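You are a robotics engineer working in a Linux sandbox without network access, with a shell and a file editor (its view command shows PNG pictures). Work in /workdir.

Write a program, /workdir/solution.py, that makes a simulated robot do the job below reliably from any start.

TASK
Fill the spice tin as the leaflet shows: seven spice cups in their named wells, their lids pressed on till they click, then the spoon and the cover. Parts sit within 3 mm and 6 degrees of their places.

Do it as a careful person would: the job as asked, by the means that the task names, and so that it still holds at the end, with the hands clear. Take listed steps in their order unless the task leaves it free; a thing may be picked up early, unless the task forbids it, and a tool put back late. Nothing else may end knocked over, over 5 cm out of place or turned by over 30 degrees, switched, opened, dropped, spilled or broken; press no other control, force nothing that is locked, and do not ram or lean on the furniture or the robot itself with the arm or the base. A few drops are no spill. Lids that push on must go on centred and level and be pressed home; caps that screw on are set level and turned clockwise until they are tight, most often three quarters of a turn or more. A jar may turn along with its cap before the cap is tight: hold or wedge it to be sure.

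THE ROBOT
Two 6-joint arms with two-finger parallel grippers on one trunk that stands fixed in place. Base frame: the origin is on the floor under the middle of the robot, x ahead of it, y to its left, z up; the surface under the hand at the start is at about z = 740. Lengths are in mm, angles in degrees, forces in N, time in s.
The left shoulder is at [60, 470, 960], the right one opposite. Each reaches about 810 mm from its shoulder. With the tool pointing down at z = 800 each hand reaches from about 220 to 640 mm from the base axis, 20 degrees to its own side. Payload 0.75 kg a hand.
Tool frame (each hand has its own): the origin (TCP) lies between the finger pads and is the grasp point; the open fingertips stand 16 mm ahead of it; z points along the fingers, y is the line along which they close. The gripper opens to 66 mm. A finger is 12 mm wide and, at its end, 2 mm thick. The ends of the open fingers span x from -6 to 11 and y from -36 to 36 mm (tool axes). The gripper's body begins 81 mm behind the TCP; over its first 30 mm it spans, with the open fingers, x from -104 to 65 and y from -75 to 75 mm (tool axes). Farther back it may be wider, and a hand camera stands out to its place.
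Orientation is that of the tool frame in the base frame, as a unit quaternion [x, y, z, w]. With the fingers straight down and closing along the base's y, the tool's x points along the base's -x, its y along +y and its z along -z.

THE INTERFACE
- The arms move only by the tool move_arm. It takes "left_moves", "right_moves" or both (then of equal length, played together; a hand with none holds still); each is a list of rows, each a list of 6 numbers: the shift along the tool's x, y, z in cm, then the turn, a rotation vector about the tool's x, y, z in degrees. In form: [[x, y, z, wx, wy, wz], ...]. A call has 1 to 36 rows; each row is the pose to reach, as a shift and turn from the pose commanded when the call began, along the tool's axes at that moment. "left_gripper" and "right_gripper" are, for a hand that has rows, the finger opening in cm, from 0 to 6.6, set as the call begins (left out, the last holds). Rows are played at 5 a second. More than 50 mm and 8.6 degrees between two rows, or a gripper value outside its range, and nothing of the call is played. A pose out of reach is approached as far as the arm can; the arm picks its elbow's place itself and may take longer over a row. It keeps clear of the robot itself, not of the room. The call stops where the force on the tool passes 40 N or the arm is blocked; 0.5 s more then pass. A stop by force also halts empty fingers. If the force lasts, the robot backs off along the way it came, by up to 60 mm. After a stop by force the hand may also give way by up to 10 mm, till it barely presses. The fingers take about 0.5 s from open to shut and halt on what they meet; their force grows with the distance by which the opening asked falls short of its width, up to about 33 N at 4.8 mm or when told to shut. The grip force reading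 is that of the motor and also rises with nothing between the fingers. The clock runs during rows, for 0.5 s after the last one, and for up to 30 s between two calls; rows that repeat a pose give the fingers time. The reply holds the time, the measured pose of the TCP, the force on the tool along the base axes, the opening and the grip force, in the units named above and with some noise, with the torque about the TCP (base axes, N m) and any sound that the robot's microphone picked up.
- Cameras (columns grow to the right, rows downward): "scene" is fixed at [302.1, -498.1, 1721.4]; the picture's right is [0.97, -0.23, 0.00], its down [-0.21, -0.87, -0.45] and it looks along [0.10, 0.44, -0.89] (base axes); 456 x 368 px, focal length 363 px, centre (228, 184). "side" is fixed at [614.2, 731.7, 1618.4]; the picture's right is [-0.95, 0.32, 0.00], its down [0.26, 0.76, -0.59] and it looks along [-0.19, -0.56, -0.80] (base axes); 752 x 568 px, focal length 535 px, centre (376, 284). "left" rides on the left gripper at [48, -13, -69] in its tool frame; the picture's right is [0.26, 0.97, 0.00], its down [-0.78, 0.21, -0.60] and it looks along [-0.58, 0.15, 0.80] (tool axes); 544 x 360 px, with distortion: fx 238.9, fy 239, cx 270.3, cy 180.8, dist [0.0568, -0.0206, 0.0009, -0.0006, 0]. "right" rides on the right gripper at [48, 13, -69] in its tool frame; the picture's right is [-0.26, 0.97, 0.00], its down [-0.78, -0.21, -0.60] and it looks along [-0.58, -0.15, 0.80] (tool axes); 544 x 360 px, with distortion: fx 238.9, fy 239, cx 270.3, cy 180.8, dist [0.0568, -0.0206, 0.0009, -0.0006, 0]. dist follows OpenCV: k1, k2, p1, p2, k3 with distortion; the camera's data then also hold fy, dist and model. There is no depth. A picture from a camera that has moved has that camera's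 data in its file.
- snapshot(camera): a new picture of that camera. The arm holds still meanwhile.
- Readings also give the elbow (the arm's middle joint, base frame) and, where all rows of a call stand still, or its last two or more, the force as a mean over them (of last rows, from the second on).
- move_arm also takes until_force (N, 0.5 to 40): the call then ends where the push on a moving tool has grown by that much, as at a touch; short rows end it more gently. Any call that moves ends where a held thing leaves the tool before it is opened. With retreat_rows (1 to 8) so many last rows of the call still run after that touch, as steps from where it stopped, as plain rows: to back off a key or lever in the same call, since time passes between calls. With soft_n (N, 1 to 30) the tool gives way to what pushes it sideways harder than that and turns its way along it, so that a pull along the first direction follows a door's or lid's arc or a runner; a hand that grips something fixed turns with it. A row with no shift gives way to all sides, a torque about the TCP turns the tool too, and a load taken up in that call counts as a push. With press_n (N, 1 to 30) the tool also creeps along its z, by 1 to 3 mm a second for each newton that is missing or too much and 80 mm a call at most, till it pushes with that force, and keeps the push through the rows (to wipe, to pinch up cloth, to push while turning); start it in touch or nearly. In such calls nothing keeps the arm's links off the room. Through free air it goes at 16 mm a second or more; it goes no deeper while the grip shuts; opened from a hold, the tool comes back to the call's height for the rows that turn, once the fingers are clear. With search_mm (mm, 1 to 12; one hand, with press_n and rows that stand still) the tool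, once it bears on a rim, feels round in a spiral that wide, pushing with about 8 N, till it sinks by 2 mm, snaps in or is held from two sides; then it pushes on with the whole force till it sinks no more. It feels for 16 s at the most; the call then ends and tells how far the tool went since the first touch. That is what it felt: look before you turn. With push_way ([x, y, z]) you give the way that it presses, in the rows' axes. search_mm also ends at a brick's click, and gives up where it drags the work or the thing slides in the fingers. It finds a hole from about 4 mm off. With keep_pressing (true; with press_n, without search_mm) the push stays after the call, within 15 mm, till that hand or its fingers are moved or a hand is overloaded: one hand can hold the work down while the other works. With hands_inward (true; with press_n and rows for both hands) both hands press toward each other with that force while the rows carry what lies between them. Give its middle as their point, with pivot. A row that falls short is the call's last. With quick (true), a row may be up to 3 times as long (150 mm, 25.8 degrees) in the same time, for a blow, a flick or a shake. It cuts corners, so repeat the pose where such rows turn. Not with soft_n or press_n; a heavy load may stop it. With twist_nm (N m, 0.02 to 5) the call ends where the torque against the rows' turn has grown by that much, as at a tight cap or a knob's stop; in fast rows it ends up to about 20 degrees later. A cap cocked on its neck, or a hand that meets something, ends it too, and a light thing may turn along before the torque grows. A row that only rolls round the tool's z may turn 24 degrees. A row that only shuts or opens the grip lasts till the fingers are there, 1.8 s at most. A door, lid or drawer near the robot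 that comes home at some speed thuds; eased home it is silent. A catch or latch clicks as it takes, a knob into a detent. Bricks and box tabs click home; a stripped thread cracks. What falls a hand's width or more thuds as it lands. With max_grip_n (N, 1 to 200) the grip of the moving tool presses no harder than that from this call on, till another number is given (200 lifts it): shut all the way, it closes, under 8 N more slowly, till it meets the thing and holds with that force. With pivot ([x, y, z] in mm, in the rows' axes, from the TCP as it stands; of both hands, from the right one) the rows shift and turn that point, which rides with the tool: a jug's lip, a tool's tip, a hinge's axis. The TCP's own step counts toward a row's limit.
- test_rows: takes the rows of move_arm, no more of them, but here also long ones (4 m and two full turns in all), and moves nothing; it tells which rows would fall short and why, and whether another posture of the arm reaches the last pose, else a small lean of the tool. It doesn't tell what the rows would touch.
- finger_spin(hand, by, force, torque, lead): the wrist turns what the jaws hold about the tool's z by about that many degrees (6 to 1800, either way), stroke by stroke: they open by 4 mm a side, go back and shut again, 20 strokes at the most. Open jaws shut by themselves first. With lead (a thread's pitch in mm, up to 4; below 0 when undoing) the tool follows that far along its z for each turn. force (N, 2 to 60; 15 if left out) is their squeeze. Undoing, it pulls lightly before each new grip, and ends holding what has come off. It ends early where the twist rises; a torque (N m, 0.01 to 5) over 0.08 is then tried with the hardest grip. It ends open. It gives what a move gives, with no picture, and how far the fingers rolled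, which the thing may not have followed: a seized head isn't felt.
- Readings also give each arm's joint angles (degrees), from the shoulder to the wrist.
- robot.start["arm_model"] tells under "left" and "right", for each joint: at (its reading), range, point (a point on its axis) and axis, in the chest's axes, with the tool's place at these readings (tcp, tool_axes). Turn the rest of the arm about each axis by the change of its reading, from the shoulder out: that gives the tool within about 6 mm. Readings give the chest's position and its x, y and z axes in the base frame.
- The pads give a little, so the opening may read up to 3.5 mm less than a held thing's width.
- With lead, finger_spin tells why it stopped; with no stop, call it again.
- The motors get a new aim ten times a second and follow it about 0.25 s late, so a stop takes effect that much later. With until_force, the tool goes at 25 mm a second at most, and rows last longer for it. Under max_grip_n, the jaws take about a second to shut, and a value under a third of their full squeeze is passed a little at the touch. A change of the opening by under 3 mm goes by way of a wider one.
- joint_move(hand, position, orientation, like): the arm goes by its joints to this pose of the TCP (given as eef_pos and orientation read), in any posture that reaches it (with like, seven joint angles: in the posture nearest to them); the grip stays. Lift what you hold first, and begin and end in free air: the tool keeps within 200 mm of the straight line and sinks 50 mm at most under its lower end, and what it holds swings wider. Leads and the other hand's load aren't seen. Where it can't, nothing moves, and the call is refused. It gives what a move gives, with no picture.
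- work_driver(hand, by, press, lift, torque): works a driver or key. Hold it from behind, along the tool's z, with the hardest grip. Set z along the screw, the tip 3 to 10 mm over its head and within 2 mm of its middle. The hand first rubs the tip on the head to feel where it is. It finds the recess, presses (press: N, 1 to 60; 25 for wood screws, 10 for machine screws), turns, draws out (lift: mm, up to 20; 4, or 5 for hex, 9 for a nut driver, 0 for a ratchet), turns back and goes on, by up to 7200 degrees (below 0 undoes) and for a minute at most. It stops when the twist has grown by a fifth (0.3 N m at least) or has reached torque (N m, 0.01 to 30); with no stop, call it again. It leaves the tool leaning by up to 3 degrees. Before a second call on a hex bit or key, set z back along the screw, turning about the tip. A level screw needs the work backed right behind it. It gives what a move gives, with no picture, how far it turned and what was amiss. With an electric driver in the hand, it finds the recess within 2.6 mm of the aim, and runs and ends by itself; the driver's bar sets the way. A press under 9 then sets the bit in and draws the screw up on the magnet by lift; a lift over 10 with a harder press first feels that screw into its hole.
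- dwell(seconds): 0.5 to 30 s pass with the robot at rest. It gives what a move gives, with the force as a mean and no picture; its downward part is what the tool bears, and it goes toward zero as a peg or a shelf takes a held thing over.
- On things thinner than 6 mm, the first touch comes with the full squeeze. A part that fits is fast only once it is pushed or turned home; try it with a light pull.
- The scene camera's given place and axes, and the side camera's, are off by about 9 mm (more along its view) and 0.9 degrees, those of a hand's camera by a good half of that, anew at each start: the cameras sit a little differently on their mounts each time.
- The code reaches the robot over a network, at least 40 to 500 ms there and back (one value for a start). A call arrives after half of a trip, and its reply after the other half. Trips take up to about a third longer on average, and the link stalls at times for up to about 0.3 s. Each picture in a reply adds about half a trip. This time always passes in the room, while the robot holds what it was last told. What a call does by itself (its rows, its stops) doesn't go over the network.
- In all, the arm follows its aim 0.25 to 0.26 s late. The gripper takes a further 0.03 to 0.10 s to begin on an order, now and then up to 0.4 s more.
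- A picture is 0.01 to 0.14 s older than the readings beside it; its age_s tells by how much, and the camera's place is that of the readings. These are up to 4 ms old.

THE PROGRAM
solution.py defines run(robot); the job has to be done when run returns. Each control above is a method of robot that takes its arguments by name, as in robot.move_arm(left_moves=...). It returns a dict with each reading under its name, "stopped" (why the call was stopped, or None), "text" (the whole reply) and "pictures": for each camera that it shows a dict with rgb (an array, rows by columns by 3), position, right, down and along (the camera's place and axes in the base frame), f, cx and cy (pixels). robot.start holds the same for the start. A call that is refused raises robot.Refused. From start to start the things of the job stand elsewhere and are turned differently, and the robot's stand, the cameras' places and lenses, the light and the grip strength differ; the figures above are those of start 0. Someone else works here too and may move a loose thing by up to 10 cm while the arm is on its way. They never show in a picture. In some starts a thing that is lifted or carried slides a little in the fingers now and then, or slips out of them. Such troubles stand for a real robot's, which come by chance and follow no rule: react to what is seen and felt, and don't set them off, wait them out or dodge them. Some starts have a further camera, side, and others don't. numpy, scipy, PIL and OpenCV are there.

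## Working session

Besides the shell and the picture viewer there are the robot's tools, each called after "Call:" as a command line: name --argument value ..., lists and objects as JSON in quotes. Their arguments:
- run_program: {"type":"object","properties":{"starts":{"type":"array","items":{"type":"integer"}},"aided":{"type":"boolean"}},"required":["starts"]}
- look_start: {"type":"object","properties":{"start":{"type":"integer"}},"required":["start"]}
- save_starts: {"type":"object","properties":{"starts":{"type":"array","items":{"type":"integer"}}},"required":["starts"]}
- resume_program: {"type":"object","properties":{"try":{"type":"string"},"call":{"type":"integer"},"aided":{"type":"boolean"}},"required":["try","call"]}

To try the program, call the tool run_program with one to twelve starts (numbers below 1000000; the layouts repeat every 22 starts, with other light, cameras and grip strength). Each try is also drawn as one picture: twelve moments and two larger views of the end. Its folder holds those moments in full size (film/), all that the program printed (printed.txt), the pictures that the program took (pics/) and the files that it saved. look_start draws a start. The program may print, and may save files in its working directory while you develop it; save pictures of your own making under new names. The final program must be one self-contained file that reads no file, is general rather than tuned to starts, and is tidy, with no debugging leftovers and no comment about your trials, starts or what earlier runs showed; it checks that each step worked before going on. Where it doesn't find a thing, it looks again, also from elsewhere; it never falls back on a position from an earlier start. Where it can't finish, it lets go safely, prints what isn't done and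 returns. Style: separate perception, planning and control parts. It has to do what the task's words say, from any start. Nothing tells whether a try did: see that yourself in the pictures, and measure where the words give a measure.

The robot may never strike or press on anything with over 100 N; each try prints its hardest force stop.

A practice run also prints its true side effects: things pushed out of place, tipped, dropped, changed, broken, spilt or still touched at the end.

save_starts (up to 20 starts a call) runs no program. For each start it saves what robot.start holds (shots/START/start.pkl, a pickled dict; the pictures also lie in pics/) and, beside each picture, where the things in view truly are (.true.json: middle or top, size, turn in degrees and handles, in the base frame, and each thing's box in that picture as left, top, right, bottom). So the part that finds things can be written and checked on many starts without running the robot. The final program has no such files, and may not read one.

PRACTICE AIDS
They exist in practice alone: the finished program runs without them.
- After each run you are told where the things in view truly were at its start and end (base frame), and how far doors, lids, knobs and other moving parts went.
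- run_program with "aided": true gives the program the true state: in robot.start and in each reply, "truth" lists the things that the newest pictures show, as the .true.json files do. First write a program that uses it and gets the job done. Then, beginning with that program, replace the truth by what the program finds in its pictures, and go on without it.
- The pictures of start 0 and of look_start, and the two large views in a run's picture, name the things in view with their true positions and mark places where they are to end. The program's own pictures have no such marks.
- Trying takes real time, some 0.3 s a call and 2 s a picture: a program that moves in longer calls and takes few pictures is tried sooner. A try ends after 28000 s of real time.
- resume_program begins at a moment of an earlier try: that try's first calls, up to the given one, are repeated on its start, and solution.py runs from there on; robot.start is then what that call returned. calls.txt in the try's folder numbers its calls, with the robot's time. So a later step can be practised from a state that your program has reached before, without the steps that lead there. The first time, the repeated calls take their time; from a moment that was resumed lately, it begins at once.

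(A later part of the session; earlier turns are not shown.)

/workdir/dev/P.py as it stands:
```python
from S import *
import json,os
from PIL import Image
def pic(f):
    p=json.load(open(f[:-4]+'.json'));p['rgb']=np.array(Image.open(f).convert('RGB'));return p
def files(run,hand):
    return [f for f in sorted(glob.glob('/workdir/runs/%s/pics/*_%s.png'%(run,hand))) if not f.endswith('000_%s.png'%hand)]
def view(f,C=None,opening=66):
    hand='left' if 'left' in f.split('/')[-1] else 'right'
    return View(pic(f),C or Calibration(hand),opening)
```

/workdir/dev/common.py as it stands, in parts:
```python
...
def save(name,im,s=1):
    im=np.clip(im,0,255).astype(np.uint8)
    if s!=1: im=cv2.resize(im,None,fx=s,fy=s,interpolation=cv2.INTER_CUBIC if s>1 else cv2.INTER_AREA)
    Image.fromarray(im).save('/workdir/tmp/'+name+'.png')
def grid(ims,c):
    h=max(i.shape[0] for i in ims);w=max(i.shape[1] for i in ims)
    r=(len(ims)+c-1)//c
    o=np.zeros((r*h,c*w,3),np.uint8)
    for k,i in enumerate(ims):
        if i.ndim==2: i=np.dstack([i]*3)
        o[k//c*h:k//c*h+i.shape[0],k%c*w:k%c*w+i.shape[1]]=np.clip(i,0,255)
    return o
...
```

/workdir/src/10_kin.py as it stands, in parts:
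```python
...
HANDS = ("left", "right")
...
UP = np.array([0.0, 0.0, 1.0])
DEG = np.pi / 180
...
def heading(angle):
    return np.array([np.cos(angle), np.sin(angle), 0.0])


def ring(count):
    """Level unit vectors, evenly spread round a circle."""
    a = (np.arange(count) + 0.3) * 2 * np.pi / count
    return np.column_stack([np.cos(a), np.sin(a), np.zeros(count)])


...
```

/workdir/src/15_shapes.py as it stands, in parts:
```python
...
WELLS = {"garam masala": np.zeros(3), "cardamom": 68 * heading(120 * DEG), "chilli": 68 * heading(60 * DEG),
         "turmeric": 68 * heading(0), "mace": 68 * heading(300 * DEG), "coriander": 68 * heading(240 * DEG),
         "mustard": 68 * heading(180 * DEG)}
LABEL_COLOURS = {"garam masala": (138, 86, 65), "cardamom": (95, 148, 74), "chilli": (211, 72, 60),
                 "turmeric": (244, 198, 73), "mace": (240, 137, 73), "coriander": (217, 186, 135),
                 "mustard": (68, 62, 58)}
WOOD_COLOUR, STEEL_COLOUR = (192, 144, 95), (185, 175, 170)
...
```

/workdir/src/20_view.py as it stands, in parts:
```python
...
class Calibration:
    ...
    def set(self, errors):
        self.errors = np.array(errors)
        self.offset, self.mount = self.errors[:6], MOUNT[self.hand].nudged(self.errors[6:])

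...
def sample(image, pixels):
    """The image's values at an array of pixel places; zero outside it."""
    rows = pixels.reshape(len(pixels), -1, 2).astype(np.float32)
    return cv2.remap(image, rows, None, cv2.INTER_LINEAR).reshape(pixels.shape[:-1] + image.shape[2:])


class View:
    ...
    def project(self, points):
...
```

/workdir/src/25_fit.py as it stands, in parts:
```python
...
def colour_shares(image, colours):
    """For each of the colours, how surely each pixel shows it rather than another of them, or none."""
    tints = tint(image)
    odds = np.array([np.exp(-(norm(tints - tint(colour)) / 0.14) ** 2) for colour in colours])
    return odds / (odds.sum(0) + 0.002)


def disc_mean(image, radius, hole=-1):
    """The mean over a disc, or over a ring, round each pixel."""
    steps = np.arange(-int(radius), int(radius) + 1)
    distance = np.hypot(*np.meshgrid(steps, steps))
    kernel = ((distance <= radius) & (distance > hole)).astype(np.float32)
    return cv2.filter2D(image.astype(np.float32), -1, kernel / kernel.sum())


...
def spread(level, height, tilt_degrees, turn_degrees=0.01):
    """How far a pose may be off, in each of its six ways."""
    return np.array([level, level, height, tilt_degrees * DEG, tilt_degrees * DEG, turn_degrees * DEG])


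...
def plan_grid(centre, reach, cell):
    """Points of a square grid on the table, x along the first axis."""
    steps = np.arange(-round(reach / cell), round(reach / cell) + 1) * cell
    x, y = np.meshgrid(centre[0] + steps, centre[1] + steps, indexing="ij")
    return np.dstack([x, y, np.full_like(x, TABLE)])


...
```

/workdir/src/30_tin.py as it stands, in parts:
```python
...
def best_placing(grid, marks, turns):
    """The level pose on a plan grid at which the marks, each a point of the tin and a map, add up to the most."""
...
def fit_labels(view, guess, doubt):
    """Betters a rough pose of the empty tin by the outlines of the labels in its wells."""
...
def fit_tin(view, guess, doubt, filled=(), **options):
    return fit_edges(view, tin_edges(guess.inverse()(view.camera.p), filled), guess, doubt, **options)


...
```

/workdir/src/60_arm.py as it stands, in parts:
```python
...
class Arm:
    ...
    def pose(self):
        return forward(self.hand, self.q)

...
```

View /workdir/tmp/a.png

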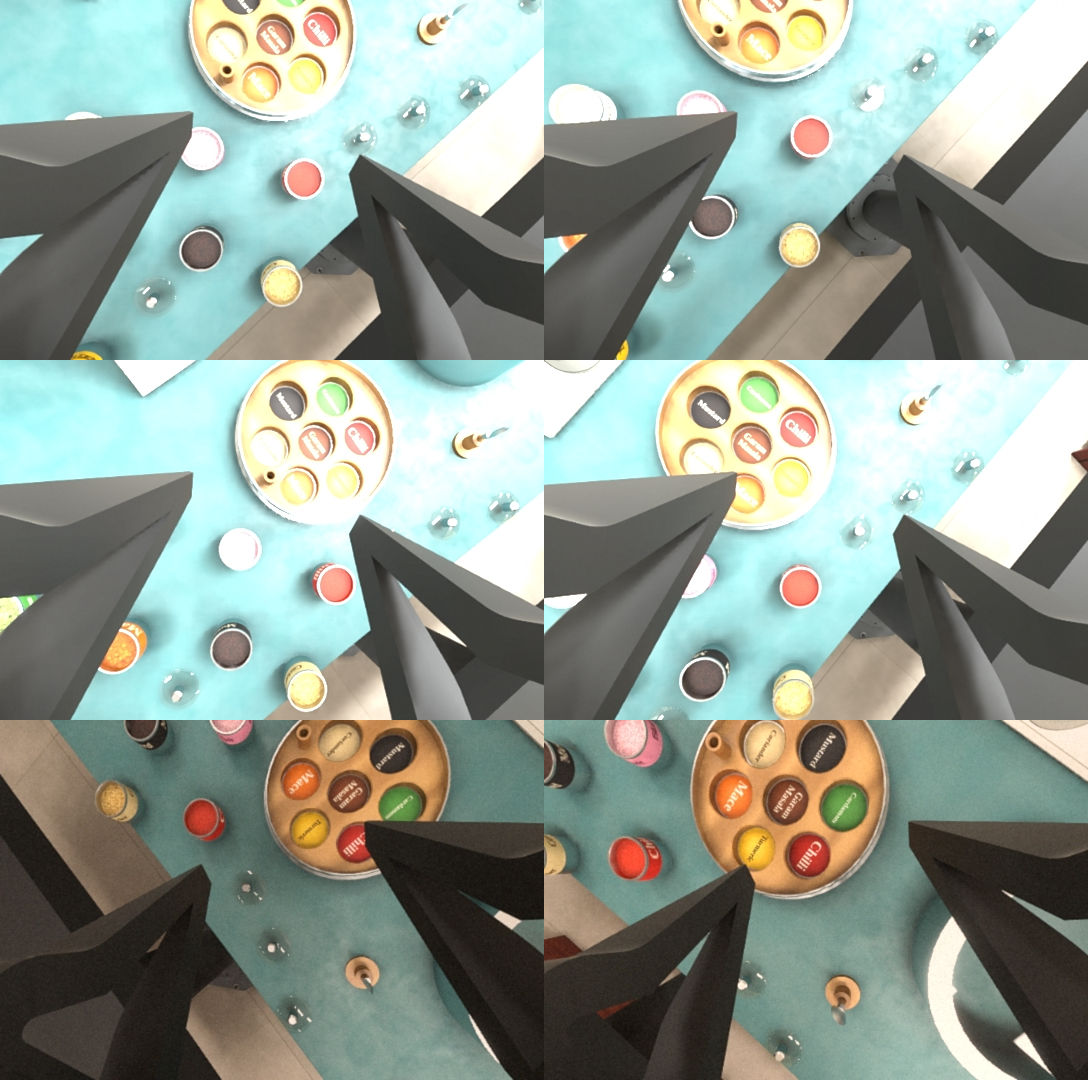

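```bash
cd /workdir/dev && ls ../shots | tr '\n' ' '; cat > t31.py <<'E'
from P import *
rows=[]
seen=set()
for d in sorted(glob.glob('/workdir/runs/0*_start*'),reverse=True):
    run=d.split('/')[-1];n=run.split('start')[1]
    if n in seen: continue
    for h in HANDS:
        F=files(run,h)[:14]
        if len(F)<8: continue
        seen.add(n)
        ims=[np.array(Image.open(f).convert('RGB')) for f in F]
        sat=[(i.max(-1)>=250).mean() for i in ims];m=[i.mean() for i in ims]
        rows.append((np.median(sat),max(sat),np.median(m),min(m),max(m),run,h))
rows.sort(reverse=True)
print(len(rows))
for r in rows[:14]+rows[-3:]:print('%.2f %.2f  %3.0f %3.0f %3.0f %s %s'%r)
print(sorted(round(r[2]) for r in rows))
L=files('025_start159','left')
save('a',grid([cv2.resize(pic(f)['rgb'],None,fx=.5,fy=.5,interpolation=cv2.INTER_AREA) for f in ['/workdir/runs/025_start159/pics/000_left.png']+L],5))
E
python t31.py; df -h /workdir | tail -1
```

```text
0 1 10 11 12 13 14 15 16 17 18 19 2 20 21 22 23 24 25 26 27 28 29 3 30 31 32 33 34 35 36 37 38 39 4 5 6 7 8 9 96
0.40 0.50  170 149 182 018_start127 right
0.38 0.50  176 156 188 025_start159 left
0.20 0.46  157 137 177 020_start4 right
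0.11 0.15  131 121 142 019_start157 right
0.09 0.17  137 122 162 019_start155 right
0.09 0.13  130 108 144 025_start164 left
0.09 0.14  136 104 160 019_start147 left
0.08 0.12  115 103 133 025_start160 left
0.08 0.12  114  99 143 023_start16 right
0.07 0.10  117  99 130 025_start160 right
0.07 0.12  123 115 141 017_start18 right
0.07 0.11  123 116 139 019_start147 right
0.07 0.09  111  91 118 020_start0 left
0.07 0.11  115  99 133 020_start12 right
0.00 0.02   97  86 110 023_start1 left
0.00 0.00   96  84 103 018_start124 left
0.00 0.00   98  81 111 020_start12 left
[84, 94, 94, 95, 95, 96, 96, 96, 97, 97, 97, 98, 98, 100, 100, 100, 101, 101, 101, 102, 102, 102, 103, 103, 103, 104, 104, 104, 104, 104, 104, 105, 105, 105, 106, 106, 106, 106, 106, 107, 107, 107, 107, 108, 108, 108, 108, 108, 109, 110, 110, 110, 110, 110, 110, 111, 111, 111, 111, 111, 111, 112, 112, 112, 113, 114, 114, 114, 114, 114, 114, 114, 115, 115, 115, 115, 117, 117, 117, 117, 118, 119, 121, 121, 122, 123, 123, 123, 125, 130, 131, 136, 137, 157, 170, 176]
/dev/vda        252G  6.4G   75G   8% /
```

View /workdir/tmp/a.png

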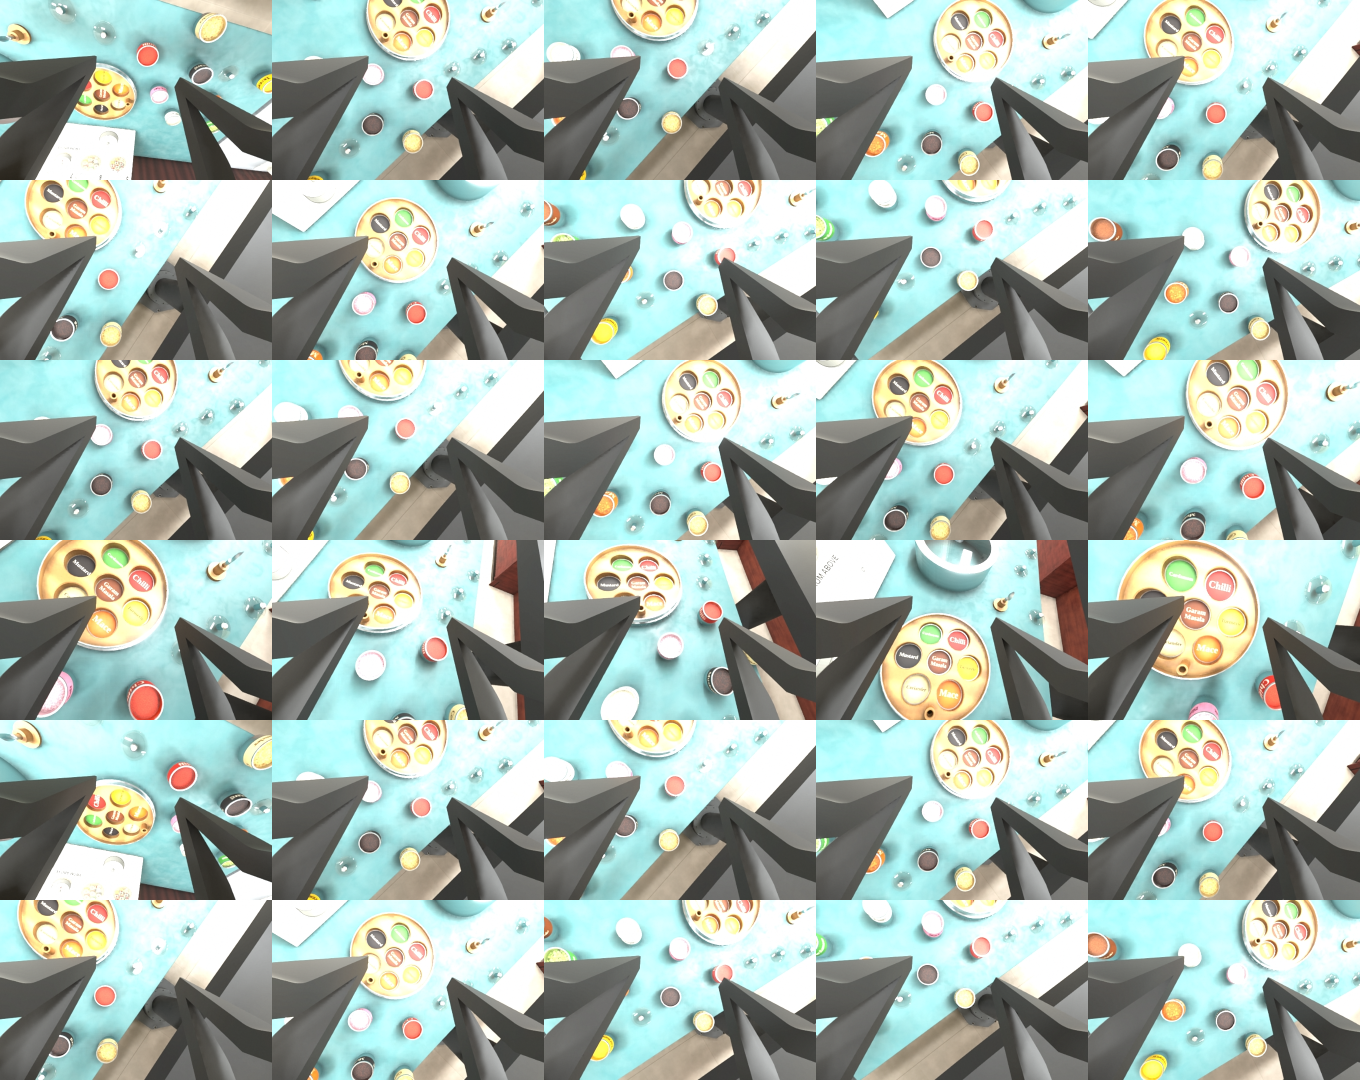

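Call:
save_starts --starts '[1000,1001,1002,1003,1004,1005,1006,1007,1008,1009,1010,1011,1012,1013,1014,1015,1016,1017,1018,1019]'

```text
shots/1000: start.pkl, pics/000_scene.true.json, pics/000_right.true.json, pics/000_left.true.json, pics/000_side.true.json
shots/1001: start.pkl, pics/000_scene.true.json, pics/000_right.true.json, pics/000_left.true.json, pics/000_side.true.json
shots/1002: start.pkl, pics/000_scene.true.json, pics/000_right.true.json, pics/000_left.true.json, pics/000_side.true.json
shots/1003: start.pkl, pics/000_scene.true.json, pics/000_right.true.json, pics/000_left.true.json, pics/000_side.true.json
shots/1004: start.pkl, pics/000_scene.true.json, pics/000_right.true.json, pics/000_left.true.json, pics/000_side.true.json
shots/1005: start.pkl, pics/000_scene.true.json, pics/000_right.true.json, pics/000_left.true.json, pics/000_side.true.json
shots/1006: start.pkl, pics/000_scene.true.json, pics/000_right.true.json, pics/000_left.true.json, pics/000_side.true.json
shots/1007: start.pkl, pics/000_scene.true.json, pics/000_right.true.json, pics/000_left.true.json, pics/000_side.true.json
shots/1008: start.pkl, pics/000_scene.true.json, pics/000_right.true.json, pics/000_left.true.json, pics/000_side.true.json
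shots/1009: start.pkl, pics/000_scene.true.json, pics/000_right.true.json, pics/000_left.true.json, pics/000_side.true.json
shots/1010: start.pkl, pics/000_scene.true.json, pics/000_right.true.json, pics/000_left.true.json, pics/000_side.true.json
shots/1011: start.pkl, pics/000_scene.true.json, pics/000_right.true.json, pics/000_left.true.json, pics/000_side.true.json
shots/1012: start.pkl, pics/000_scene.true.json, pics/000_right.true.json, pics/000_left.true.json, pics/000_side.true.json
shots/1013: start.pkl, pics/000_scene.true.json, pics/000_right.true.json, pics/000_left.true.json, pics/000_side.true.json
shots/1014: start.pkl, pics/000_scene.true.json, pics/000_right.true.json, pics/000_left.true.json, pics/000_side.true.json
shots/1015: start.pkl, pics/000_scene.true.json, pics/000_right.true.json, pics/000_left.true.json, pics/000_side.true.json
shots/1016: start.pkl, pics/000_scene.true.json, pics/000_right.true.json, pics/000_left.true.json, pics/000_side.true.json
shots/1017: start.pkl, pics/000_scene.true.json, pics/000_right.true.json, pics/000_left.true.json, pics/000_side.true.json
shots/1018: start.pkl, pics/000_scene.true.json, pics/000_right.true.json, pics/000_left.true.json, pics/000_side.true.json
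shots/1019: start.pkl, pics/000_scene.true.json, pics/000_right.true.json, pics/000_left.true.json, pics/000_side.true.json
```

Call:
save_starts --starts '[1020,1021,1022,1023,1024,1025,1026,1027,1028,1029,1030,1031,1032,1033,1034,1035,1036,1037,1038,1039]'

```text
shots/1020: start.pkl, pics/000_scene.true.json, pics/000_right.true.json, pics/000_left.true.json, pics/000_side.true.json
shots/1021: start.pkl, pics/000_scene.true.json, pics/000_right.true.json, pics/000_left.true.json, pics/000_side.true.json
shots/1022: start.pkl, pics/000_scene.true.json, pics/000_right.true.json, pics/000_left.true.json, pics/000_side.true.json
shots/1023: start.pkl, pics/000_scene.true.json, pics/000_right.true.json, pics/000_left.true.json, pics/000_side.true.json
shots/1024: start.pkl, pics/000_scene.true.json, pics/000_right.true.json, pics/000_left.true.json, pics/000_side.true.json
shots/1025: start.pkl, pics/000_scene.true.json, pics/000_right.true.json, pics/000_left.true.json, pics/000_side.true.json
shots/1026: start.pkl, pics/000_scene.true.json, pics/000_right.true.json, pics/000_left.true.json, pics/000_side.true.json
shots/1027: start.pkl, pics/000_scene.true.json, pics/000_right.true.json, pics/000_left.true.json, pics/000_side.true.json
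shots/1028: start.pkl, pics/000_scene.true.json, pics/000_right.true.json, pics/000_left.true.json, pics/000_side.true.json
shots/1029: start.pkl, pics/000_scene.true.json, pics/000_right.true.json, pics/000_left.true.json, pics/000_side.true.json
shots/1030: start.pkl, pics/000_scene.true.json, pics/000_right.true.json, pics/000_left.true.json, pics/000_side.true.json
shots/1031: start.pkl, pics/000_scene.true.json, pics/000_right.true.json, pics/000_left.true.json, pics/000_side.true.json
shots/1032: start.pkl, pics/000_scene.true.json, pics/000_right.true.json, pics/000_left.true.json, pics/000_side.true.json
shots/1033: start.pkl, pics/000_scene.true.json, pics/000_right.true.json, pics/000_left.true.json, pics/000_side.true.json
shots/1034: start.pkl, pics/000_scene.true.json, pics/000_right.true.json, pics/000_left.true.json, pics/000_side.true.json
shots/1035: start.pkl, pics/000_scene.true.json, pics/000_right.true.json, pics/000_left.true.json, pics/000_side.true.json
shots/1036: start.pkl, pics/000_scene.true.json, pics/000_right.true.json, pics/000_left.true.json, pics/000_side.true.json
shots/1037: start.pkl, pics/000_scene.true.json, pics/000_right.true.json, pics/000_left.true.json, pics/000_side.true.json
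shots/1038: start.pkl, pics/000_scene.true.json, pics/000_right.true.json, pics/000_left.true.json, pics/000_side.true.json
shots/1039: start.pkl, pics/000_scene.true.json, pics/000_right.true.json, pics/000_left.true.json, pics/000_side.true.json
```

Call:
save_starts --starts '[1040,1041,1042,1043,1044,1045,1046,1047,1048,1049,1050,1051,1052,1053,1054,1055,1056,1057,1058,1059]'

```text
shots/1040: start.pkl, pics/000_scene.true.json, pics/000_right.true.json, pics/000_left.true.json, pics/000_side.true.json
shots/1041: start.pkl, pics/000_scene.true.json, pics/000_right.true.json, pics/000_left.true.json, pics/000_side.true.json
shots/1042: start.pkl, pics/000_scene.true.json, pics/000_right.true.json, pics/000_left.true.json, pics/000_side.true.json
shots/1043: start.pkl, pics/000_scene.true.json, pics/000_right.true.json, pics/000_left.true.json, pics/000_side.true.json
shots/1044: start.pkl, pics/000_scene.true.json, pics/000_right.true.json, pics/000_left.true.json, pics/000_side.true.json
shots/1045: start.pkl, pics/000_scene.true.json, pics/000_right.true.json, pics/000_left.true.json, pics/000_side.true.json
shots/1046: start.pkl, pics/000_scene.true.json, pics/000_right.true.json, pics/000_left.true.json, pics/000_side.true.json
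shots/1047: start.pkl, pics/000_scene.true.json, pics/000_right.true.json, pics/000_left.true.json, pics/000_side.true.json
shots/1048: start.pkl, pics/000_scene.true.json, pics/000_right.true.json, pics/000_left.true.json, pics/000_side.true.json
shots/1049: start.pkl, pics/000_scene.true.json, pics/000_right.true.json, pics/000_left.true.json, pics/000_side.true.json
shots/1050: start.pkl, pics/000_scene.true.json, pics/000_right.true.json, pics/000_left.true.json, pics/000_side.true.json
shots/1051: start.pkl, pics/000_scene.true.json, pics/000_right.true.json, pics/000_left.true.json, pics/000_side.true.json
shots/1052: start.pkl, pics/000_scene.true.json, pics/000_right.true.json, pics/000_left.true.json, pics/000_side.true.json
shots/1053: start.pkl, pics/000_scene.true.json, pics/000_right.true.json, pics/000_left.true.json, pics/000_side.true.json
shots/1054: start.pkl, pics/000_scene.true.json, pics/000_right.true.json, pics/000_left.true.json, pics/000_side.true.json
shots/1055: start.pkl, pics/000_scene.true.json, pics/000_right.true.json, pics/000_left.true.json, pics/000_side.true.json
shots/1056: start.pkl, pics/000_scene.true.json, pics/000_right.true.json, pics/000_left.true.json, pics/000_side.true.json
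shots/1057: start.pkl, pics/000_scene.true.json, pics/000_right.true.json, pics/000_left.true.json, pics/000_side.true.json
shots/1058: start.pkl, pics/000_scene.true.json, pics/000_right.true.json, pics/000_left.true.json, pics/000_side.true.json
shots/1059: start.pkl, pics/000_scene.true.json, pics/000_right.true.json, pics/000_left.true.json, pics/000_side.true.json
```

Call:
save_starts --starts '[1060,1061,1062,1063,1064,1065,1066,1067,1068,1069,1070,1071,1072,1073,1074,1075,1076,1077,1078,1079]'

```text
shots/1060: start.pkl, pics/000_scene.true.json, pics/000_right.true.json, pics/000_left.true.json, pics/000_side.true.json
shots/1061: start.pkl, pics/000_scene.true.json, pics/000_right.true.json, pics/000_left.true.json, pics/000_side.true.json
shots/1062: start.pkl, pics/000_scene.true.json, pics/000_right.true.json, pics/000_left.true.json, pics/000_side.true.json
shots/1063: start.pkl, pics/000_scene.true.json, pics/000_right.true.json, pics/000_left.true.json, pics/000_side.true.json
shots/1064: start.pkl, pics/000_scene.true.json, pics/000_right.true.json, pics/000_left.true.json, pics/000_side.true.json
shots/1065: start.pkl, pics/000_scene.true.json, pics/000_right.true.json, pics/000_left.true.json, pics/000_side.true.json
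shots/1066: start.pkl, pics/000_scene.true.json, pics/000_right.true.json, pics/000_left.true.json, pics/000_side.true.json
shots/1067: start.pkl, pics/000_scene.true.json, pics/000_right.true.json, pics/000_left.true.json, pics/000_side.true.json
shots/1068: start.pkl, pics/000_scene.true.json, pics/000_right.true.json, pics/000_left.true.json, pics/000_side.true.json
shots/1069: start.pkl, pics/000_scene.true.json, pics/000_right.true.json, pics/000_left.true.json, pics/000_side.true.json
shots/1070: start.pkl, pics/000_scene.true.json, pics/000_right.true.json, pics/000_left.true.json, pics/000_side.true.json
shots/1071: start.pkl, pics/000_scene.true.json, pics/000_right.true.json, pics/000_left.true.json, pics/000_side.true.json
shots/1072: start.pkl, pics/000_scene.true.json, pics/000_right.true.json, pics/000_left.true.json, pics/000_side.true.json
shots/1073: start.pkl, pics/000_scene.true.json, pics/000_right.true.json, pics/000_left.true.json, pics/000_side.true.json
shots/1074: start.pkl, pics/000_scene.true.json, pics/000_right.true.json, pics/000_left.true.json, pics/000_side.true.json
shots/1075: start.pkl, pics/000_scene.true.json, pics/000_right.true.json, pics/000_left.true.json, pics/000_side.true.json
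shots/1076: start.pkl, pics/000_scene.true.json, pics/000_right.true.json, pics/000_left.true.json, pics/000_side.true.json
shots/1077: start.pkl, pics/000_scene.true.json, pics/000_right.true.json, pics/000_left.true.json, pics/000_side.true.json
shots/1078: start.pkl, pics/000_scene.true.json, pics/000_right.true.json, pics/000_left.true.json, pics/000_side.true.json
shots/1079: start.pkl, pics/000_scene.true.json, pics/000_right.true.json, pics/000_left.true.json, pics/000_side.true.json
```

Call:
save_starts --starts '[1080,1081,1082,1083,1084,1085,1086,1087,1088,1089,1090,1091,1092,1093,1094,1095,1096,1097,1098,1099]'

```text
shots/1080: start.pkl, pics/000_scene.true.json, pics/000_right.true.json, pics/000_left.true.json, pics/000_side.true.json
shots/1081: start.pkl, pics/000_scene.true.json, pics/000_right.true.json, pics/000_left.true.json, pics/000_side.true.json
shots/1082: start.pkl, pics/000_scene.true.json, pics/000_right.true.json, pics/000_left.true.json, pics/000_side.true.json
shots/1083: start.pkl, pics/000_scene.true.json, pics/000_right.true.json, pics/000_left.true.json, pics/000_side.true.json
shots/1084: start.pkl, pics/000_scene.true.json, pics/000_right.true.json, pics/000_left.true.json, pics/000_side.true.json
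shots/1085: start.pkl, pics/000_scene.true.json, pics/000_right.true.json, pics/000_left.true.json, pics/000_side.true.json
shots/1086: start.pkl, pics/000_scene.true.json, pics/000_right.true.json, pics/000_left.true.json, pics/000_side.true.json
shots/1087: start.pkl, pics/000_scene.true.json, pics/000_right.true.json, pics/000_left.true.json, pics/000_side.true.json
shots/1088: start.pkl, pics/000_scene.true.json, pics/000_right.true.json, pics/000_left.true.json, pics/000_side.true.json
shots/1089: start.pkl, pics/000_scene.true.json, pics/000_right.true.json, pics/000_left.true.json, pics/000_side.true.json
shots/1090: start.pkl, pics/000_scene.true.json, pics/000_right.true.json, pics/000_left.true.json, pics/000_side.true.json
shots/1091: start.pkl, pics/000_scene.true.json, pics/000_right.true.json, pics/000_left.true.json, pics/000_side.true.json
shots/1092: start.pkl, pics/000_scene.true.json, pics/000_right.true.json, pics/000_left.true.json, pics/000_side.true.json
shots/1093: start.pkl, pics/000_scene.true.json, pics/000_right.true.json, pics/000_left.true.json, pics/000_side.true.json
shots/1094: start.pkl, pics/000_scene.true.json, pics/000_right.true.json, pics/000_left.true.json, pics/000_side.true.json
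shots/1095: start.pkl, pics/000_scene.true.json, pics/000_right.true.json, pics/000_left.true.json, pics/000_side.true.json
shots/1096: start.pkl, pics/000_scene.true.json, pics/000_right.true.json, pics/000_left.true.json, pics/000_side.true.json
shots/1097: start.pkl, pics/000_scene.true.json, pics/000_right.true.json, pics/000_left.true.json, pics/000_side.true.json
shots/1098: start.pkl, pics/000_scene.true.json, pics/000_right.true.json, pics/000_left.true.json, pics/000_side.true.json
shots/1099: start.pkl, pics/000_scene.true.json, pics/000_right.true.json, pics/000_left.true.json, pics/000_side.true.json
```

Call:
save_starts --starts '[1100,1101,1102,1103,1104,1105,1106,1107,1108,1109,1110,1111,1112,1113,1114,1115,1116,1117,1118,1119]'

```text
shots/1100: start.pkl, pics/000_scene.true.json, pics/000_right.true.json, pics/000_left.true.json, pics/000_side.true.json
shots/1101: start.pkl, pics/000_scene.true.json, pics/000_right.true.json, pics/000_left.true.json, pics/000_side.true.json
shots/1102: start.pkl, pics/000_scene.true.json, pics/000_right.true.json, pics/000_left.true.json, pics/000_side.true.json
shots/1103: start.pkl, pics/000_scene.true.json, pics/000_right.true.json, pics/000_left.true.json, pics/000_side.true.json
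shots/1104: start.pkl, pics/000_scene.true.json, pics/000_right.true.json, pics/000_left.true.json, pics/000_side.true.json
shots/1105: start.pkl, pics/000_scene.true.json, pics/000_right.true.json, pics/000_left.true.json, pics/000_side.true.json
shots/1106: start.pkl, pics/000_scene.true.json, pics/000_right.true.json, pics/000_left.true.json, pics/000_side.true.json
shots/1107: start.pkl, pics/000_scene.true.json, pics/000_right.true.json, pics/000_left.true.json, pics/000_side.true.json
shots/1108: start.pkl, pics/000_scene.true.json, pics/000_right.true.json, pics/000_left.true.json, pics/000_side.true.json
shots/1109: start.pkl, pics/000_scene.true.json, pics/000_right.true.json, pics/000_left.true.json, pics/000_side.true.json
shots/1110: start.pkl, pics/000_scene.true.json, pics/000_right.true.json, pics/000_left.true.json, pics/000_side.true.json
shots/1111: start.pkl, pics/000_scene.true.json, pics/000_right.true.json, pics/000_left.true.json, pics/000_side.true.json
shots/1112: start.pkl, pics/000_scene.true.json, pics/000_right.true.json, pics/000_left.true.json, pics/000_side.true.json
shots/1113: start.pkl, pics/000_scene.true.json, pics/000_right.true.json, pics/000_left.true.json, pics/000_side.true.json
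shots/1114: start.pkl, pics/000_scene.true.json, pics/000_right.true.json, pics/000_left.true.json, pics/000_side.true.json
shots/1115: start.pkl, pics/000_scene.true.json, pics/000_right.true.json, pics/000_left.true.json, pics/000_side.true.json
shots/1116: start.pkl, pics/000_scene.true.json, pics/000_right.true.json, pics/000_left.true.json, pics/000_side.true.json
shots/1117: start.pkl, pics/000_scene.true.json, pics/000_right.true.json, pics/000_left.true.json, pics/000_side.true.json
shots/1118: start.pkl, pics/000_scene.true.json, pics/000_right.true.json, pics/000_left.true.json, pics/000_side.true.json
shots/1119: start.pkl, pics/000_scene.true.json, pics/000_right.true.json, pics/000_left.true.json, pics/000_side.true.json
```

```bash
cd /workdir/dev && cat > t32.py <<'E'
from P import *
rows=[]
for d in glob.glob('/workdir/shots/*'):
    for h in HANDS:
        i=np.array(Image.open(d+'/pics/000_%s.png'%h).convert('RGB'))
        rows.append((i.mean(),(i.max(-1)>=250).mean(),d.split('/')[-1],h,i))
for run,h in (('025_start159','left'),('018_start127','right')):
    i=np.array(Image.open('/workdir/runs/%s/pics/000_%s.png'%(run,h)).convert('RGB'));rows.append((i.mean(),(i.max(-1)>=250).mean(),run,h,i))
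rows.sort(key=lambda r:-r[0])
print(len(rows))
sel=rows[:20]+rows[-5:]
print([(round(r[0]),round(r[1],2),r[2],r[3]) for r in sel].__repr__().replace('np.float64',''))
ims=[]
for r in sel:
    i=cv2.resize(r[4],None,fx=.5,fy=.5,interpolation=cv2.INTER_AREA);cv2.putText(i,r[2]+r[3][0],(3,170),0,.5,(255,0,255),2);ims.append(i)
save('a',grid(ims,5))
E
python t32.py
```

```text
322
[(164, (0.23), '025_start159', 'left'), (163, (0.32), '4', 'right'), (162, (0.32), '018_start127', 'right'), (139, (0.12), '1007', 'right'), (134, (0.09), '1087', 'left'), (133, (0.11), '1051', 'right'), (129, (0.09), '1114', 'left'), (129, (0.11), '1065', 'left'), (128, (0.11), '1006', 'right'), (128, (0.09), '1113', 'left'), (125, (0.12), '1097', 'right'), (125, (0.08), '1103', 'right'), (125, (0.12), '1029', 'left'), (125, (0.1), '1007', 'left'), (124, (0.08), '1020', 'left'), (123, (0.11), '22', 'left'), (122, (0.08), '27', 'left'), (122, (0.08), '35', 'left'), (122, (0.1), '1083', 'left'), (121, (0.1), '36', 'right'), (82, (0.0), '1000', 'right'), (80, (0.0), '1067', 'left'), (80, (0.0), '1088', 'left'), (74, (0.0), '1035', 'right'), (73, (0.0), '1008', 'right')]
```

View /workdir/tmp/a.png

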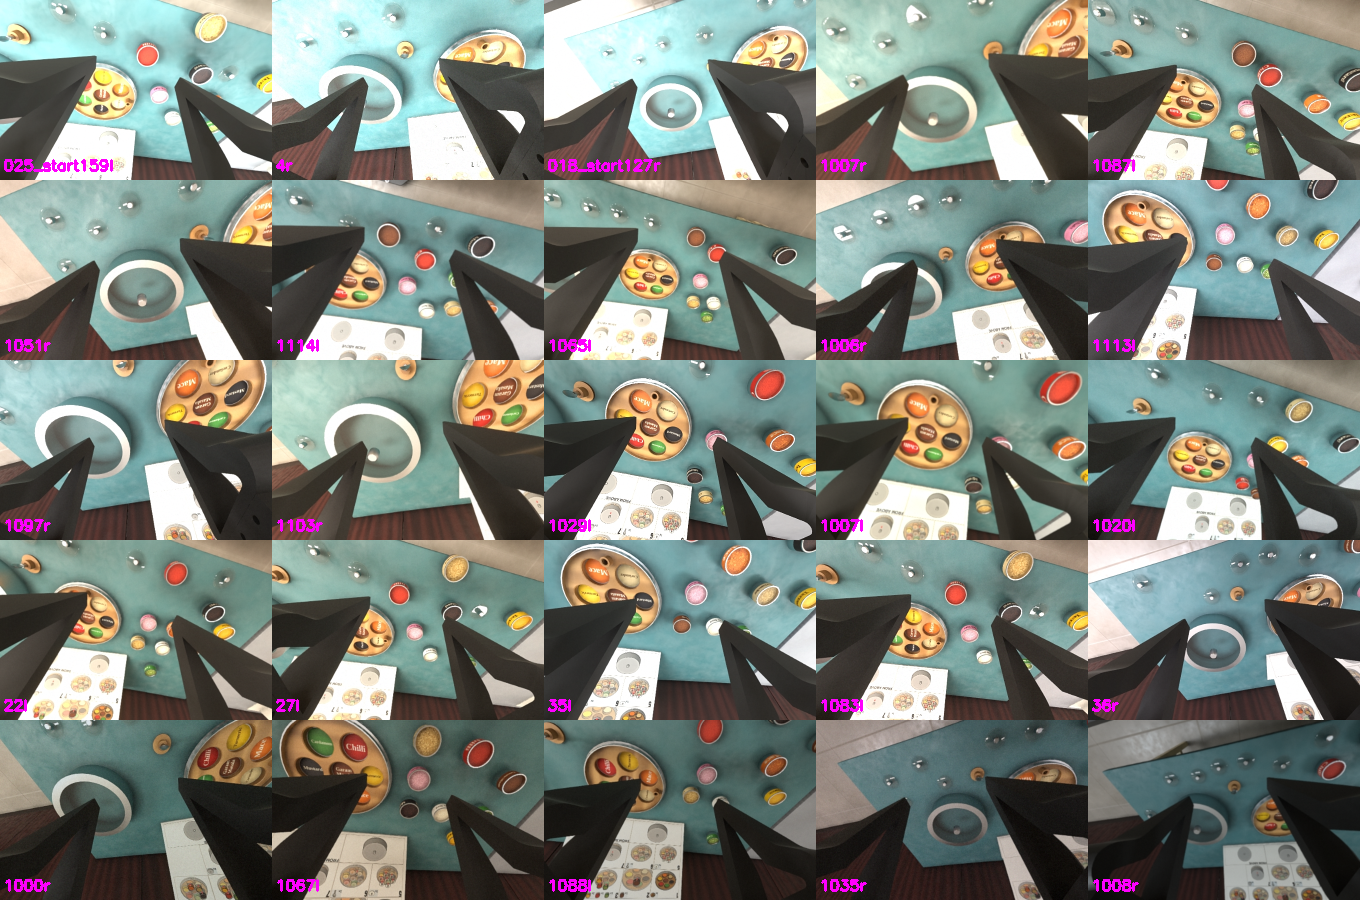

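```bash
cd /workdir && cp -r src tmp/src_before_exposure
cat dev/h.py dev/plain.py | cut -c1-260; cd dev; cat > t33.py <<'E'
from P import *
def ft(view,around,reach,g):
    cell, doubt = 3.0, spread(30, 20, 5, 10)
    grid = plan_grid(around, reach + 70, cell)
    pixels, shares = view.project(grid + UP * 10), colour_shares(view.image, np.minimum(np.array([*LABEL_COLOURS.values(), WOOD_COLOUR])*g,255))
    marks = [(well, disc_mean(sample((share - 0.25) * view.free, pixels), 24 / cell)) for well, share in zip(WELLS.values(), shares)]
    return best_placing(grid, marks, np.arange(0, 360, 5) * DEG)
doubt=spread(30, 20, 5, 10)
for run,h,c,idx in (('025_start159','left',[571,12],[0,2,3,5,8,14,17,18,19]),('018_start127','right',[540,60],range(4)),('020_start4','right',[517,71],range(4)),('025_start159','right',[571,12],range(2))):
    F=files(run,h)
    for i in idx:
        v=view(F[i]);G=(.7,1,1.3,1.6,2,2.4);r=[ft(v,c,280,g) for g in G];k=int(np.argmax([m for m,_ in r]))
        fit = fit_tin(v, fit_labels(v, fit_labels(v, r[k][1], doubt), doubt), doubt)
        cols=[]
        for n,w in list(WELLS.items())+[('wood',None)]:
            px=v.project(fit.pose(w+17*ring(40)+UP*4 if w is not None else np.array([88*heading(a*DEG)+UP*18 for a in (30,90,150,210,330)])));s=sample(v.image,px)[sample(v.free,px)>.99]
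            cols.append('%3d,%3d,%3d'%tuple(np.median(s,0)) if len(s) else ' '*11)
        print(run[9:],h[0],np.array([m for m,_ in r]).round(1),'%.2f %.2f'%(fit.support,fit.seen),' | '.join(cols))
print(LABEL_COLOURS)
E
python t33.py
```

```text
import pickle,time,traceback
np.set_printoptions(precision=1,suppress=True,linewidth=250)
EV=[];PICS=[];ST=dict(t=0,call=0,depth=0,truth=[]);TR=open('trace.txt','w',buffering=1)
def say(*a):print('%4d %4d'%(ST['t'],ST['call']),' '*ST['depth'],*a,file=TR)
def short(x):
    n=type(x).__name__
    if n=='View':return 'v%s'%getattr(x,'idx','?')
    if n=='Fit':return 'fit(%s t%.1f s%.2f/%.2f)'%(x.pose.p,tilt_of(x.pose)/DEG,x.support,x.seen)
    if n=='Pose':return str(x.p)
    if n=='Thing':return '%s%s'%(x.name,x.foot)
    if n=='Leg':return 'leg(%s c%.0f l%.0f h%.0f>%.0f %s)'%(x.hand,x.cost,x.lean/DEG,x.pick_head/DEG,x.put_head/DEG,'tin' if x.place.in_tin else x.place.foot) if x.hand else 'noleg'
    if n=='Shape':return plain(x)[1] or '?'
    if isinstance(x,np.ndarray):return str(x) if x.size<4 else ''
    if isinstance(x,(float,np.floating)):return '%.2f'%x
    if isinstance(x,(str,int,bool,np.generic)) or x is None:return str(x)
    return ''
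def watch(owner,name,enter=False,quiet=False):
    f=owner[name] if isinstance(owner,dict) else getattr(owner,name)
    def g(*a,**k):
        e=dict(name=name,args=plain(a),kw=plain(k),t=ST['t'],call=ST['call'],pic=len(PICS)-1);EV.append(e);s=' '.join(filter(None,map(short,a)))
        if enter:
            j=ST['job'];e.update(world=plain(j.world),hold=plain(j.hold),hand=j.arm.hand,arms={h:dict(errors=A.calibration.errors,aim=A.aim,bias=A.bias.copy(),in_step=A.in_step) for h,A in j.rig.arms.items()})
            say(name.upper(),s);ST['depth']+=1
        try:r=f(*a,**k)
        except Exception as x:say('!!',name,repr(x));raise
        finally:ST['depth']-=enter
        e['out']=plain(r)
        if not enter and not quiet:say(name,s,'->',short(r),*([a[0].pose.p,'F',a[0].force,'w',a[0].opening] if owner is Arm else []))
        elif enter and r is not None:say('=',short(r))
        return r
    if isinstance(owner,dict):owner[name]=g
    else:setattr(owner,name,g)
class Proxy:
    def __init__(s,r):s.r=r;s.start=r.start;s.Refused=r.Refused
    def __getattr__(s,n):
        def g(**k):
            r=getattr(s.r,n)(**k);ST['t']=r.get('time',ST['t']);ST['call']+=1;ST['reply']=r
            if r.get('heard') or r.get('stopped'):say('**',r.get('heard'),r.get('stopped'))
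            return r
        return g
_look=Arm.look
def look(a):
    v=_look(a);r=ST['reply'];v.idx=len(PICS);p=dict(r['pictures'][a.hand]);p['rgb']=cv2.imencode('.png',p['rgb'],[16,1])[1].tobytes();T=r.get('truth') or []
    PICS.append(dict(hand=a.hand,pic=p,opening=a.opening,truth=T,t=ST['t']));t=min(T,key=lambda t:norm(t['centre']-a.pose.p),default=None)
    say('look v%d'%v.idx,a.hand,a.pose.p,'w',a.opening,*([t['name'],t['centre'],'tilt',t['tilt']] if t else []));return v
Arm.look=look
for n in 'fit_part track_tin find_tin fit_held bowl_bearing socket_is_filled'.split():watch(globals(),n)
for n in 'settle lower press set_fingers drag'.split():watch(Arm,n)
for n in 'bring close_in grasp tow put check recover set_aside'.split():watch(Job,n,True)
for n in 'calibrate_arm find_again find_tin_again measure_bowl'.split():watch(Scout,n,True)
watch(World,'take_stock',True)
_fc=World.follow_changes
def fc(w,v):
    b=[t.foot for t in w.things];r=_fc(w,v)
    for t,f in zip(w.things,b):
        if t.foot is not f:say('MOVED',t.name,f,t.foot)
    return r
World.follow_changes=fc
_init=Job.__init__
def init(j,r):_init(j,r);ST['job']=j
Job.__init__=init
_run=run
def run(robot):
    try:_run(Proxy(robot))
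    except Exception:say(traceback.format_exc());print(traceback.format_exc()[-400:])
    finally:pickle.dump(dict(ev=EV,pics=PICS,errors={h:a.calibration.errors for h,a in ST['job'].rig.arms.items()}),open('ev.pkl','wb'))
SHAPES=dict(CUP=CUP,LID=LID,SPOON=SPOON,STAND=STAND,COVER=COVER)
def plain(x):
    n=type(x).__name__
    if n=='View':return ('@View',getattr(x,'idx',None))
    if n=='Shape':return ('@Shape',next((k for k,v in SHAPES.items() if v is x),None))
    if n in('Pose','Thing','World','Hold'):return ('@obj',n,plain(x.__dict__))
    if n in('Place','Leg','Fit','Spot','Grip'):return ('@nt',n,[plain(v) for v in x])
    if isinstance(x,np.ndarray):return x.copy() if x.size<3000 else None
    if isinstance(x,dict):return {k:plain(v) for k,v in x.items()}
    if isinstance(x,(list,tuple)):return [plain(v) for v in x]
    if isinstance(x,(str,int,float,bool,np.generic)) or x is None:return x
    return n
def unplain(x,V=None):
    if isinstance(x,tuple):
        if x[0]=='@View':return V(x[1]) if V and x[1] is not None else None
        if x[0]=='@Shape':return SHAPES.get(x[1])
        if x[0]=='@nt':return globals()[x[1]](*unplain(x[2],V))
        o=object.__new__(globals()[x[1]]);o.__dict__.update(unplain(x[2],V));return o
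    if isinstance(x,dict):return {k:unplain(v,V) for k,v in x.items()}
    if isinstance(x,list):return [unplain(v,V) for v in x]
    return x
159 l [0.5 0.5 0.6 1.  1.1 0.7] 0.65 0.73 236,160,129 | 195,249,161 | 253,153,138 | 255,254,154 | 255,233,137 | 255,255,243 | 123,117,114 | 255,255,227
159 l [0.4 0.4 0.8 0.8 0.9 0.9] 0.53 0.95 253,194,166 | 206,254,185 | 253,185,172 | 255,255,188 | 255,254,171 | 255,254,253 | 148,144,142 | 254,254,254
159 l [0.4 0.4 0.9 1.3 1.7 1.3] 0.57 0.80 246,166,133 | 187,254,163 | 254,155,145 | 255,255,163 | 255,247,137 | 255,255,252 | 125,120,116 | 255,254,253
159 l [0.3 0.3 0.7 1.2 1.7 1.4] 0.60 0.94 247,174,146 | 189,254,170 | 254,168,159 | 255,255,164 | 255,242,136 | 255,255,252 | 131,127,125 | 255,255,252
159 l [0.5 0.5 0.9 0.8 0.8 0.7] 0.50 0.31             |             |             |             | 253,236,169 | 214,254,189 | 149,145,136 | 253,245,202
159 l [0.4 0.9 1.4 1.8 1.8 0.9] 0.69 0.76 220,144,113 | 161,248,138 | 254,139,129 | 254,254,155 | 255,214,118 | 255,255,223 | 104, 98, 95 | 255,255,216
159 l [0.6 1.4 2.3 2.5 2.1 1.3] 0.60 0.90 224,155,130 | 177,254,162 | 254,152,145 | 255,254,118 | 255,206,107 | 255,255,229 | 121,119,117 | 254,254,222
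159 l [0.6 0.8 1.  1.2 1.3 0.9] 0.73 0.77 237,157,127 | 185,254,163 | 254,164,156 | 254,255,151 | 255,221,114 | 254,255,220 |             | 254,254,245
159 l [1.  1.7 2.3 2.5 1.7 0.7] 0.68 0.88 221,135, 91 | 157,253,130 | 253,111, 95 | 255,254,101 | 254,211, 88 | 254,254,228 | 106, 96, 88 | 254,254,185
127 r [1.9 2.6 3.1 2.7 1.2 0.6] 0.73 0.93 202,127, 99 | 153,244,130 | 254,103, 92 | 255,254, 77 | 254,178, 85 | 254,254,216 | 111,106,104 | 254,254,188
127 r [1.5 2.4 2.9 2.8 1.5 0.5] 0.66 0.84 220,138,108 | 162,251,140 | 254,114,102 | 255,254, 85 | 254,189, 95 | 255,255,234 | 125,118,116 | 255,255,194
127 r [1.5 2.4 2.7 2.2 0.9 0.5] 0.64 0.84 211,133,102 | 170,254,143 | 114,100, 87 | 254,254, 88 | 254,166, 81 | 255,254,217 | 125,118,117 | 254,254,203
127 r [2.6 3.  3.3 3.1 1.4 0.5] 0.57 0.94 160,102, 80 | 132,208,111 | 253,101, 91 | 255,254, 96 | 255,187, 97 | 255,254,218 |  93, 88, 86 | 254,254,178
4 r [3.  3.6 3.8 2.7 0.9 0.5] 0.75 0.93 176,111, 83 | 132,221,114 | 252, 94, 83 | 254,252, 75 | 253,169, 77 | 253,244,180 |  92, 90, 89 | 254,254,181
4 r [2.7 3.3 3.5 2.8 1.2 0.5] 0.69 0.82 184,119, 92 | 138,226,119 | 254,106, 93 | 254,254, 93 | 253,153, 68 | 254,251,195 | 101, 97, 95 | 254,240,172
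4 r [2.4 2.9 3.3 3.  1.7 0.3] 0.73 0.80 181,116, 88 | 136,220,116 | 253,114,104 | 254,251, 92 | 254,182, 92 | 254,253,200 |  99, 95, 92 | 253,250,188
4 r [1.9 2.7 3.3 2.7 1.5 0.4] 0.74 0.84 183,117, 90 | 139,227,121 | 247, 91, 80 | 254,223, 64 | 254,207,102 | 254,254,220 | 102, 98, 97 | 254,237,155
159 r [2.5 2.7 1.7 1.  0.8 0.3] 0.69 0.79 126, 70, 46 |  88,136, 63 | 176, 54, 44 | 221,160, 40 | 213,103, 42 | 213,174,119 |  56, 47, 42 | 221,160, 98
159 r [3.  3.3 2.6 1.3 1.1 0.4] 0.71 0.86 130, 74, 52 |  95,143, 69 | 182, 54, 43 | 251,186, 49 | 249,124, 51 | 243,200,138 |  68, 59, 53 | 246,179,111
{'garam masala': (138, 86, 65), 'cardamom': (95, 148, 74), 'chilli': (211, 72, 60), 'turmeric': (244, 198, 73), 'mace': (240, 137, 73), 'coriander': (217, 186, 135), 'mustard': (68, 62, 58)}
```

```bash
cd /workdir/dev; cat > t34.py <<'E'
from P import *
def ft(view,around,reach,g):
    cell = 3.0
    grid = plan_grid(around, reach + 70, cell)
    pixels, shares = view.project(grid + UP * 10), colour_shares(view.image, np.minimum(np.array([*LABEL_COLOURS.values(), WOOD_COLOUR])*g,255))
    marks = [(well, disc_mean(sample((share - 0.25) * view.free, pixels), 24 / cell)) for well, share in zip(WELLS.values(), shares)]
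    return best_placing(grid, marks, np.arange(0, 360, 5) * DEG)[0]
seen=set();rows=[]
for d in sorted(glob.glob('/workdir/runs/0*_start*'),reverse=True):
    run=d.split('/')[-1];n=run.split('start')[1]
    if n in seen or run<'016': continue
    for h in HANDS:
        F=files(run,h)
        if len(F)<8: continue
        seen.add(n);o=[]
        for f in (F[0:8:3] if n!='159' or h=='right' else F[2:20:3]):
            v=view(f);e=np.median(v.image.min(-1)[v.free>0]);G=np.array((.65,.8,1,1.25,1.55,1.9,2.3));m=np.array([ft(v,[540,60],150,g) for g in G])
            w=np.maximum(m-.85*m.max(),0);gb=np.exp(w@np.log(G)/w.sum())
            o.append((e,gb,m[2],np.interp(e/92,G,m),m.max()))
        rows+=o
        if n in('159','127','4'):print(run,h,np.array(o).round(1).tolist())
rows=np.array(rows);print(len(rows));print('ratio',np.percentile(rows[:,0]/rows[:,1],[0,5,50,95,100]))
for k in (2,3,4):print(np.percentile(rows[:,k],[0,2,5,20,50]))
E
time python t34.py
```

```text
025_start159 left [[192.0, 2.3, 0.4, 0.8, 1.0], [198.0, 2.2, 0.3, 1.5, 1.6], [182.0, 1.7, 0.5, 0.7, 0.9], [197.0, 2.3, 0.4, 0.7, 0.9], [168.0, 1.7, 0.9, 1.7, 1.8], [175.0, 1.5, 1.4, 2.1, 2.6]]
025_start159 right [[92.0, 0.9, 2.8, 2.8, 2.8], [108.0, 0.8, 3.2, 2.7, 3.2], [110.0, 0.9, 1.6, 1.4, 1.6]]
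020_start4 left [[101.0, 0.8, 3.3, 3.2, 3.4], [100.0, 0.8, 2.6, 2.4, 2.6], [92.0, 0.8, 3.4, 3.4, 3.4]]
020_start4 right [[144.0, 1.1, 3.5, 2.8, 3.7], [142.0, 1.3, 2.7, 2.9, 3.3], [141.0, 1.4, 2.1, 2.7, 2.7]]
018_start127 left [[99.0, 0.8, 3.3, 3.2, 3.3], [97.0, 0.8, 3.2, 3.1, 3.2], [90.0, 0.8, 2.0, 2.1, 2.2]]
018_start127 right [[167.0, 1.3, 2.6, 1.7, 3.0], [167.0, 1.3, 3.0, 2.1, 3.3], [180.0, 1.7, 0.6, 1.3, 1.4]]
279
ratio [ 83.48  94.96 116.88 136.17 149.99]
[0.34 0.91 1.51 2.1  2.75]
[0.7  1.08 1.34 1.99 2.61]
[0.86 1.17 1.56 2.18 2.76]
real	1m52.168s
user	1m41.879s
sys	0m9.330s
```

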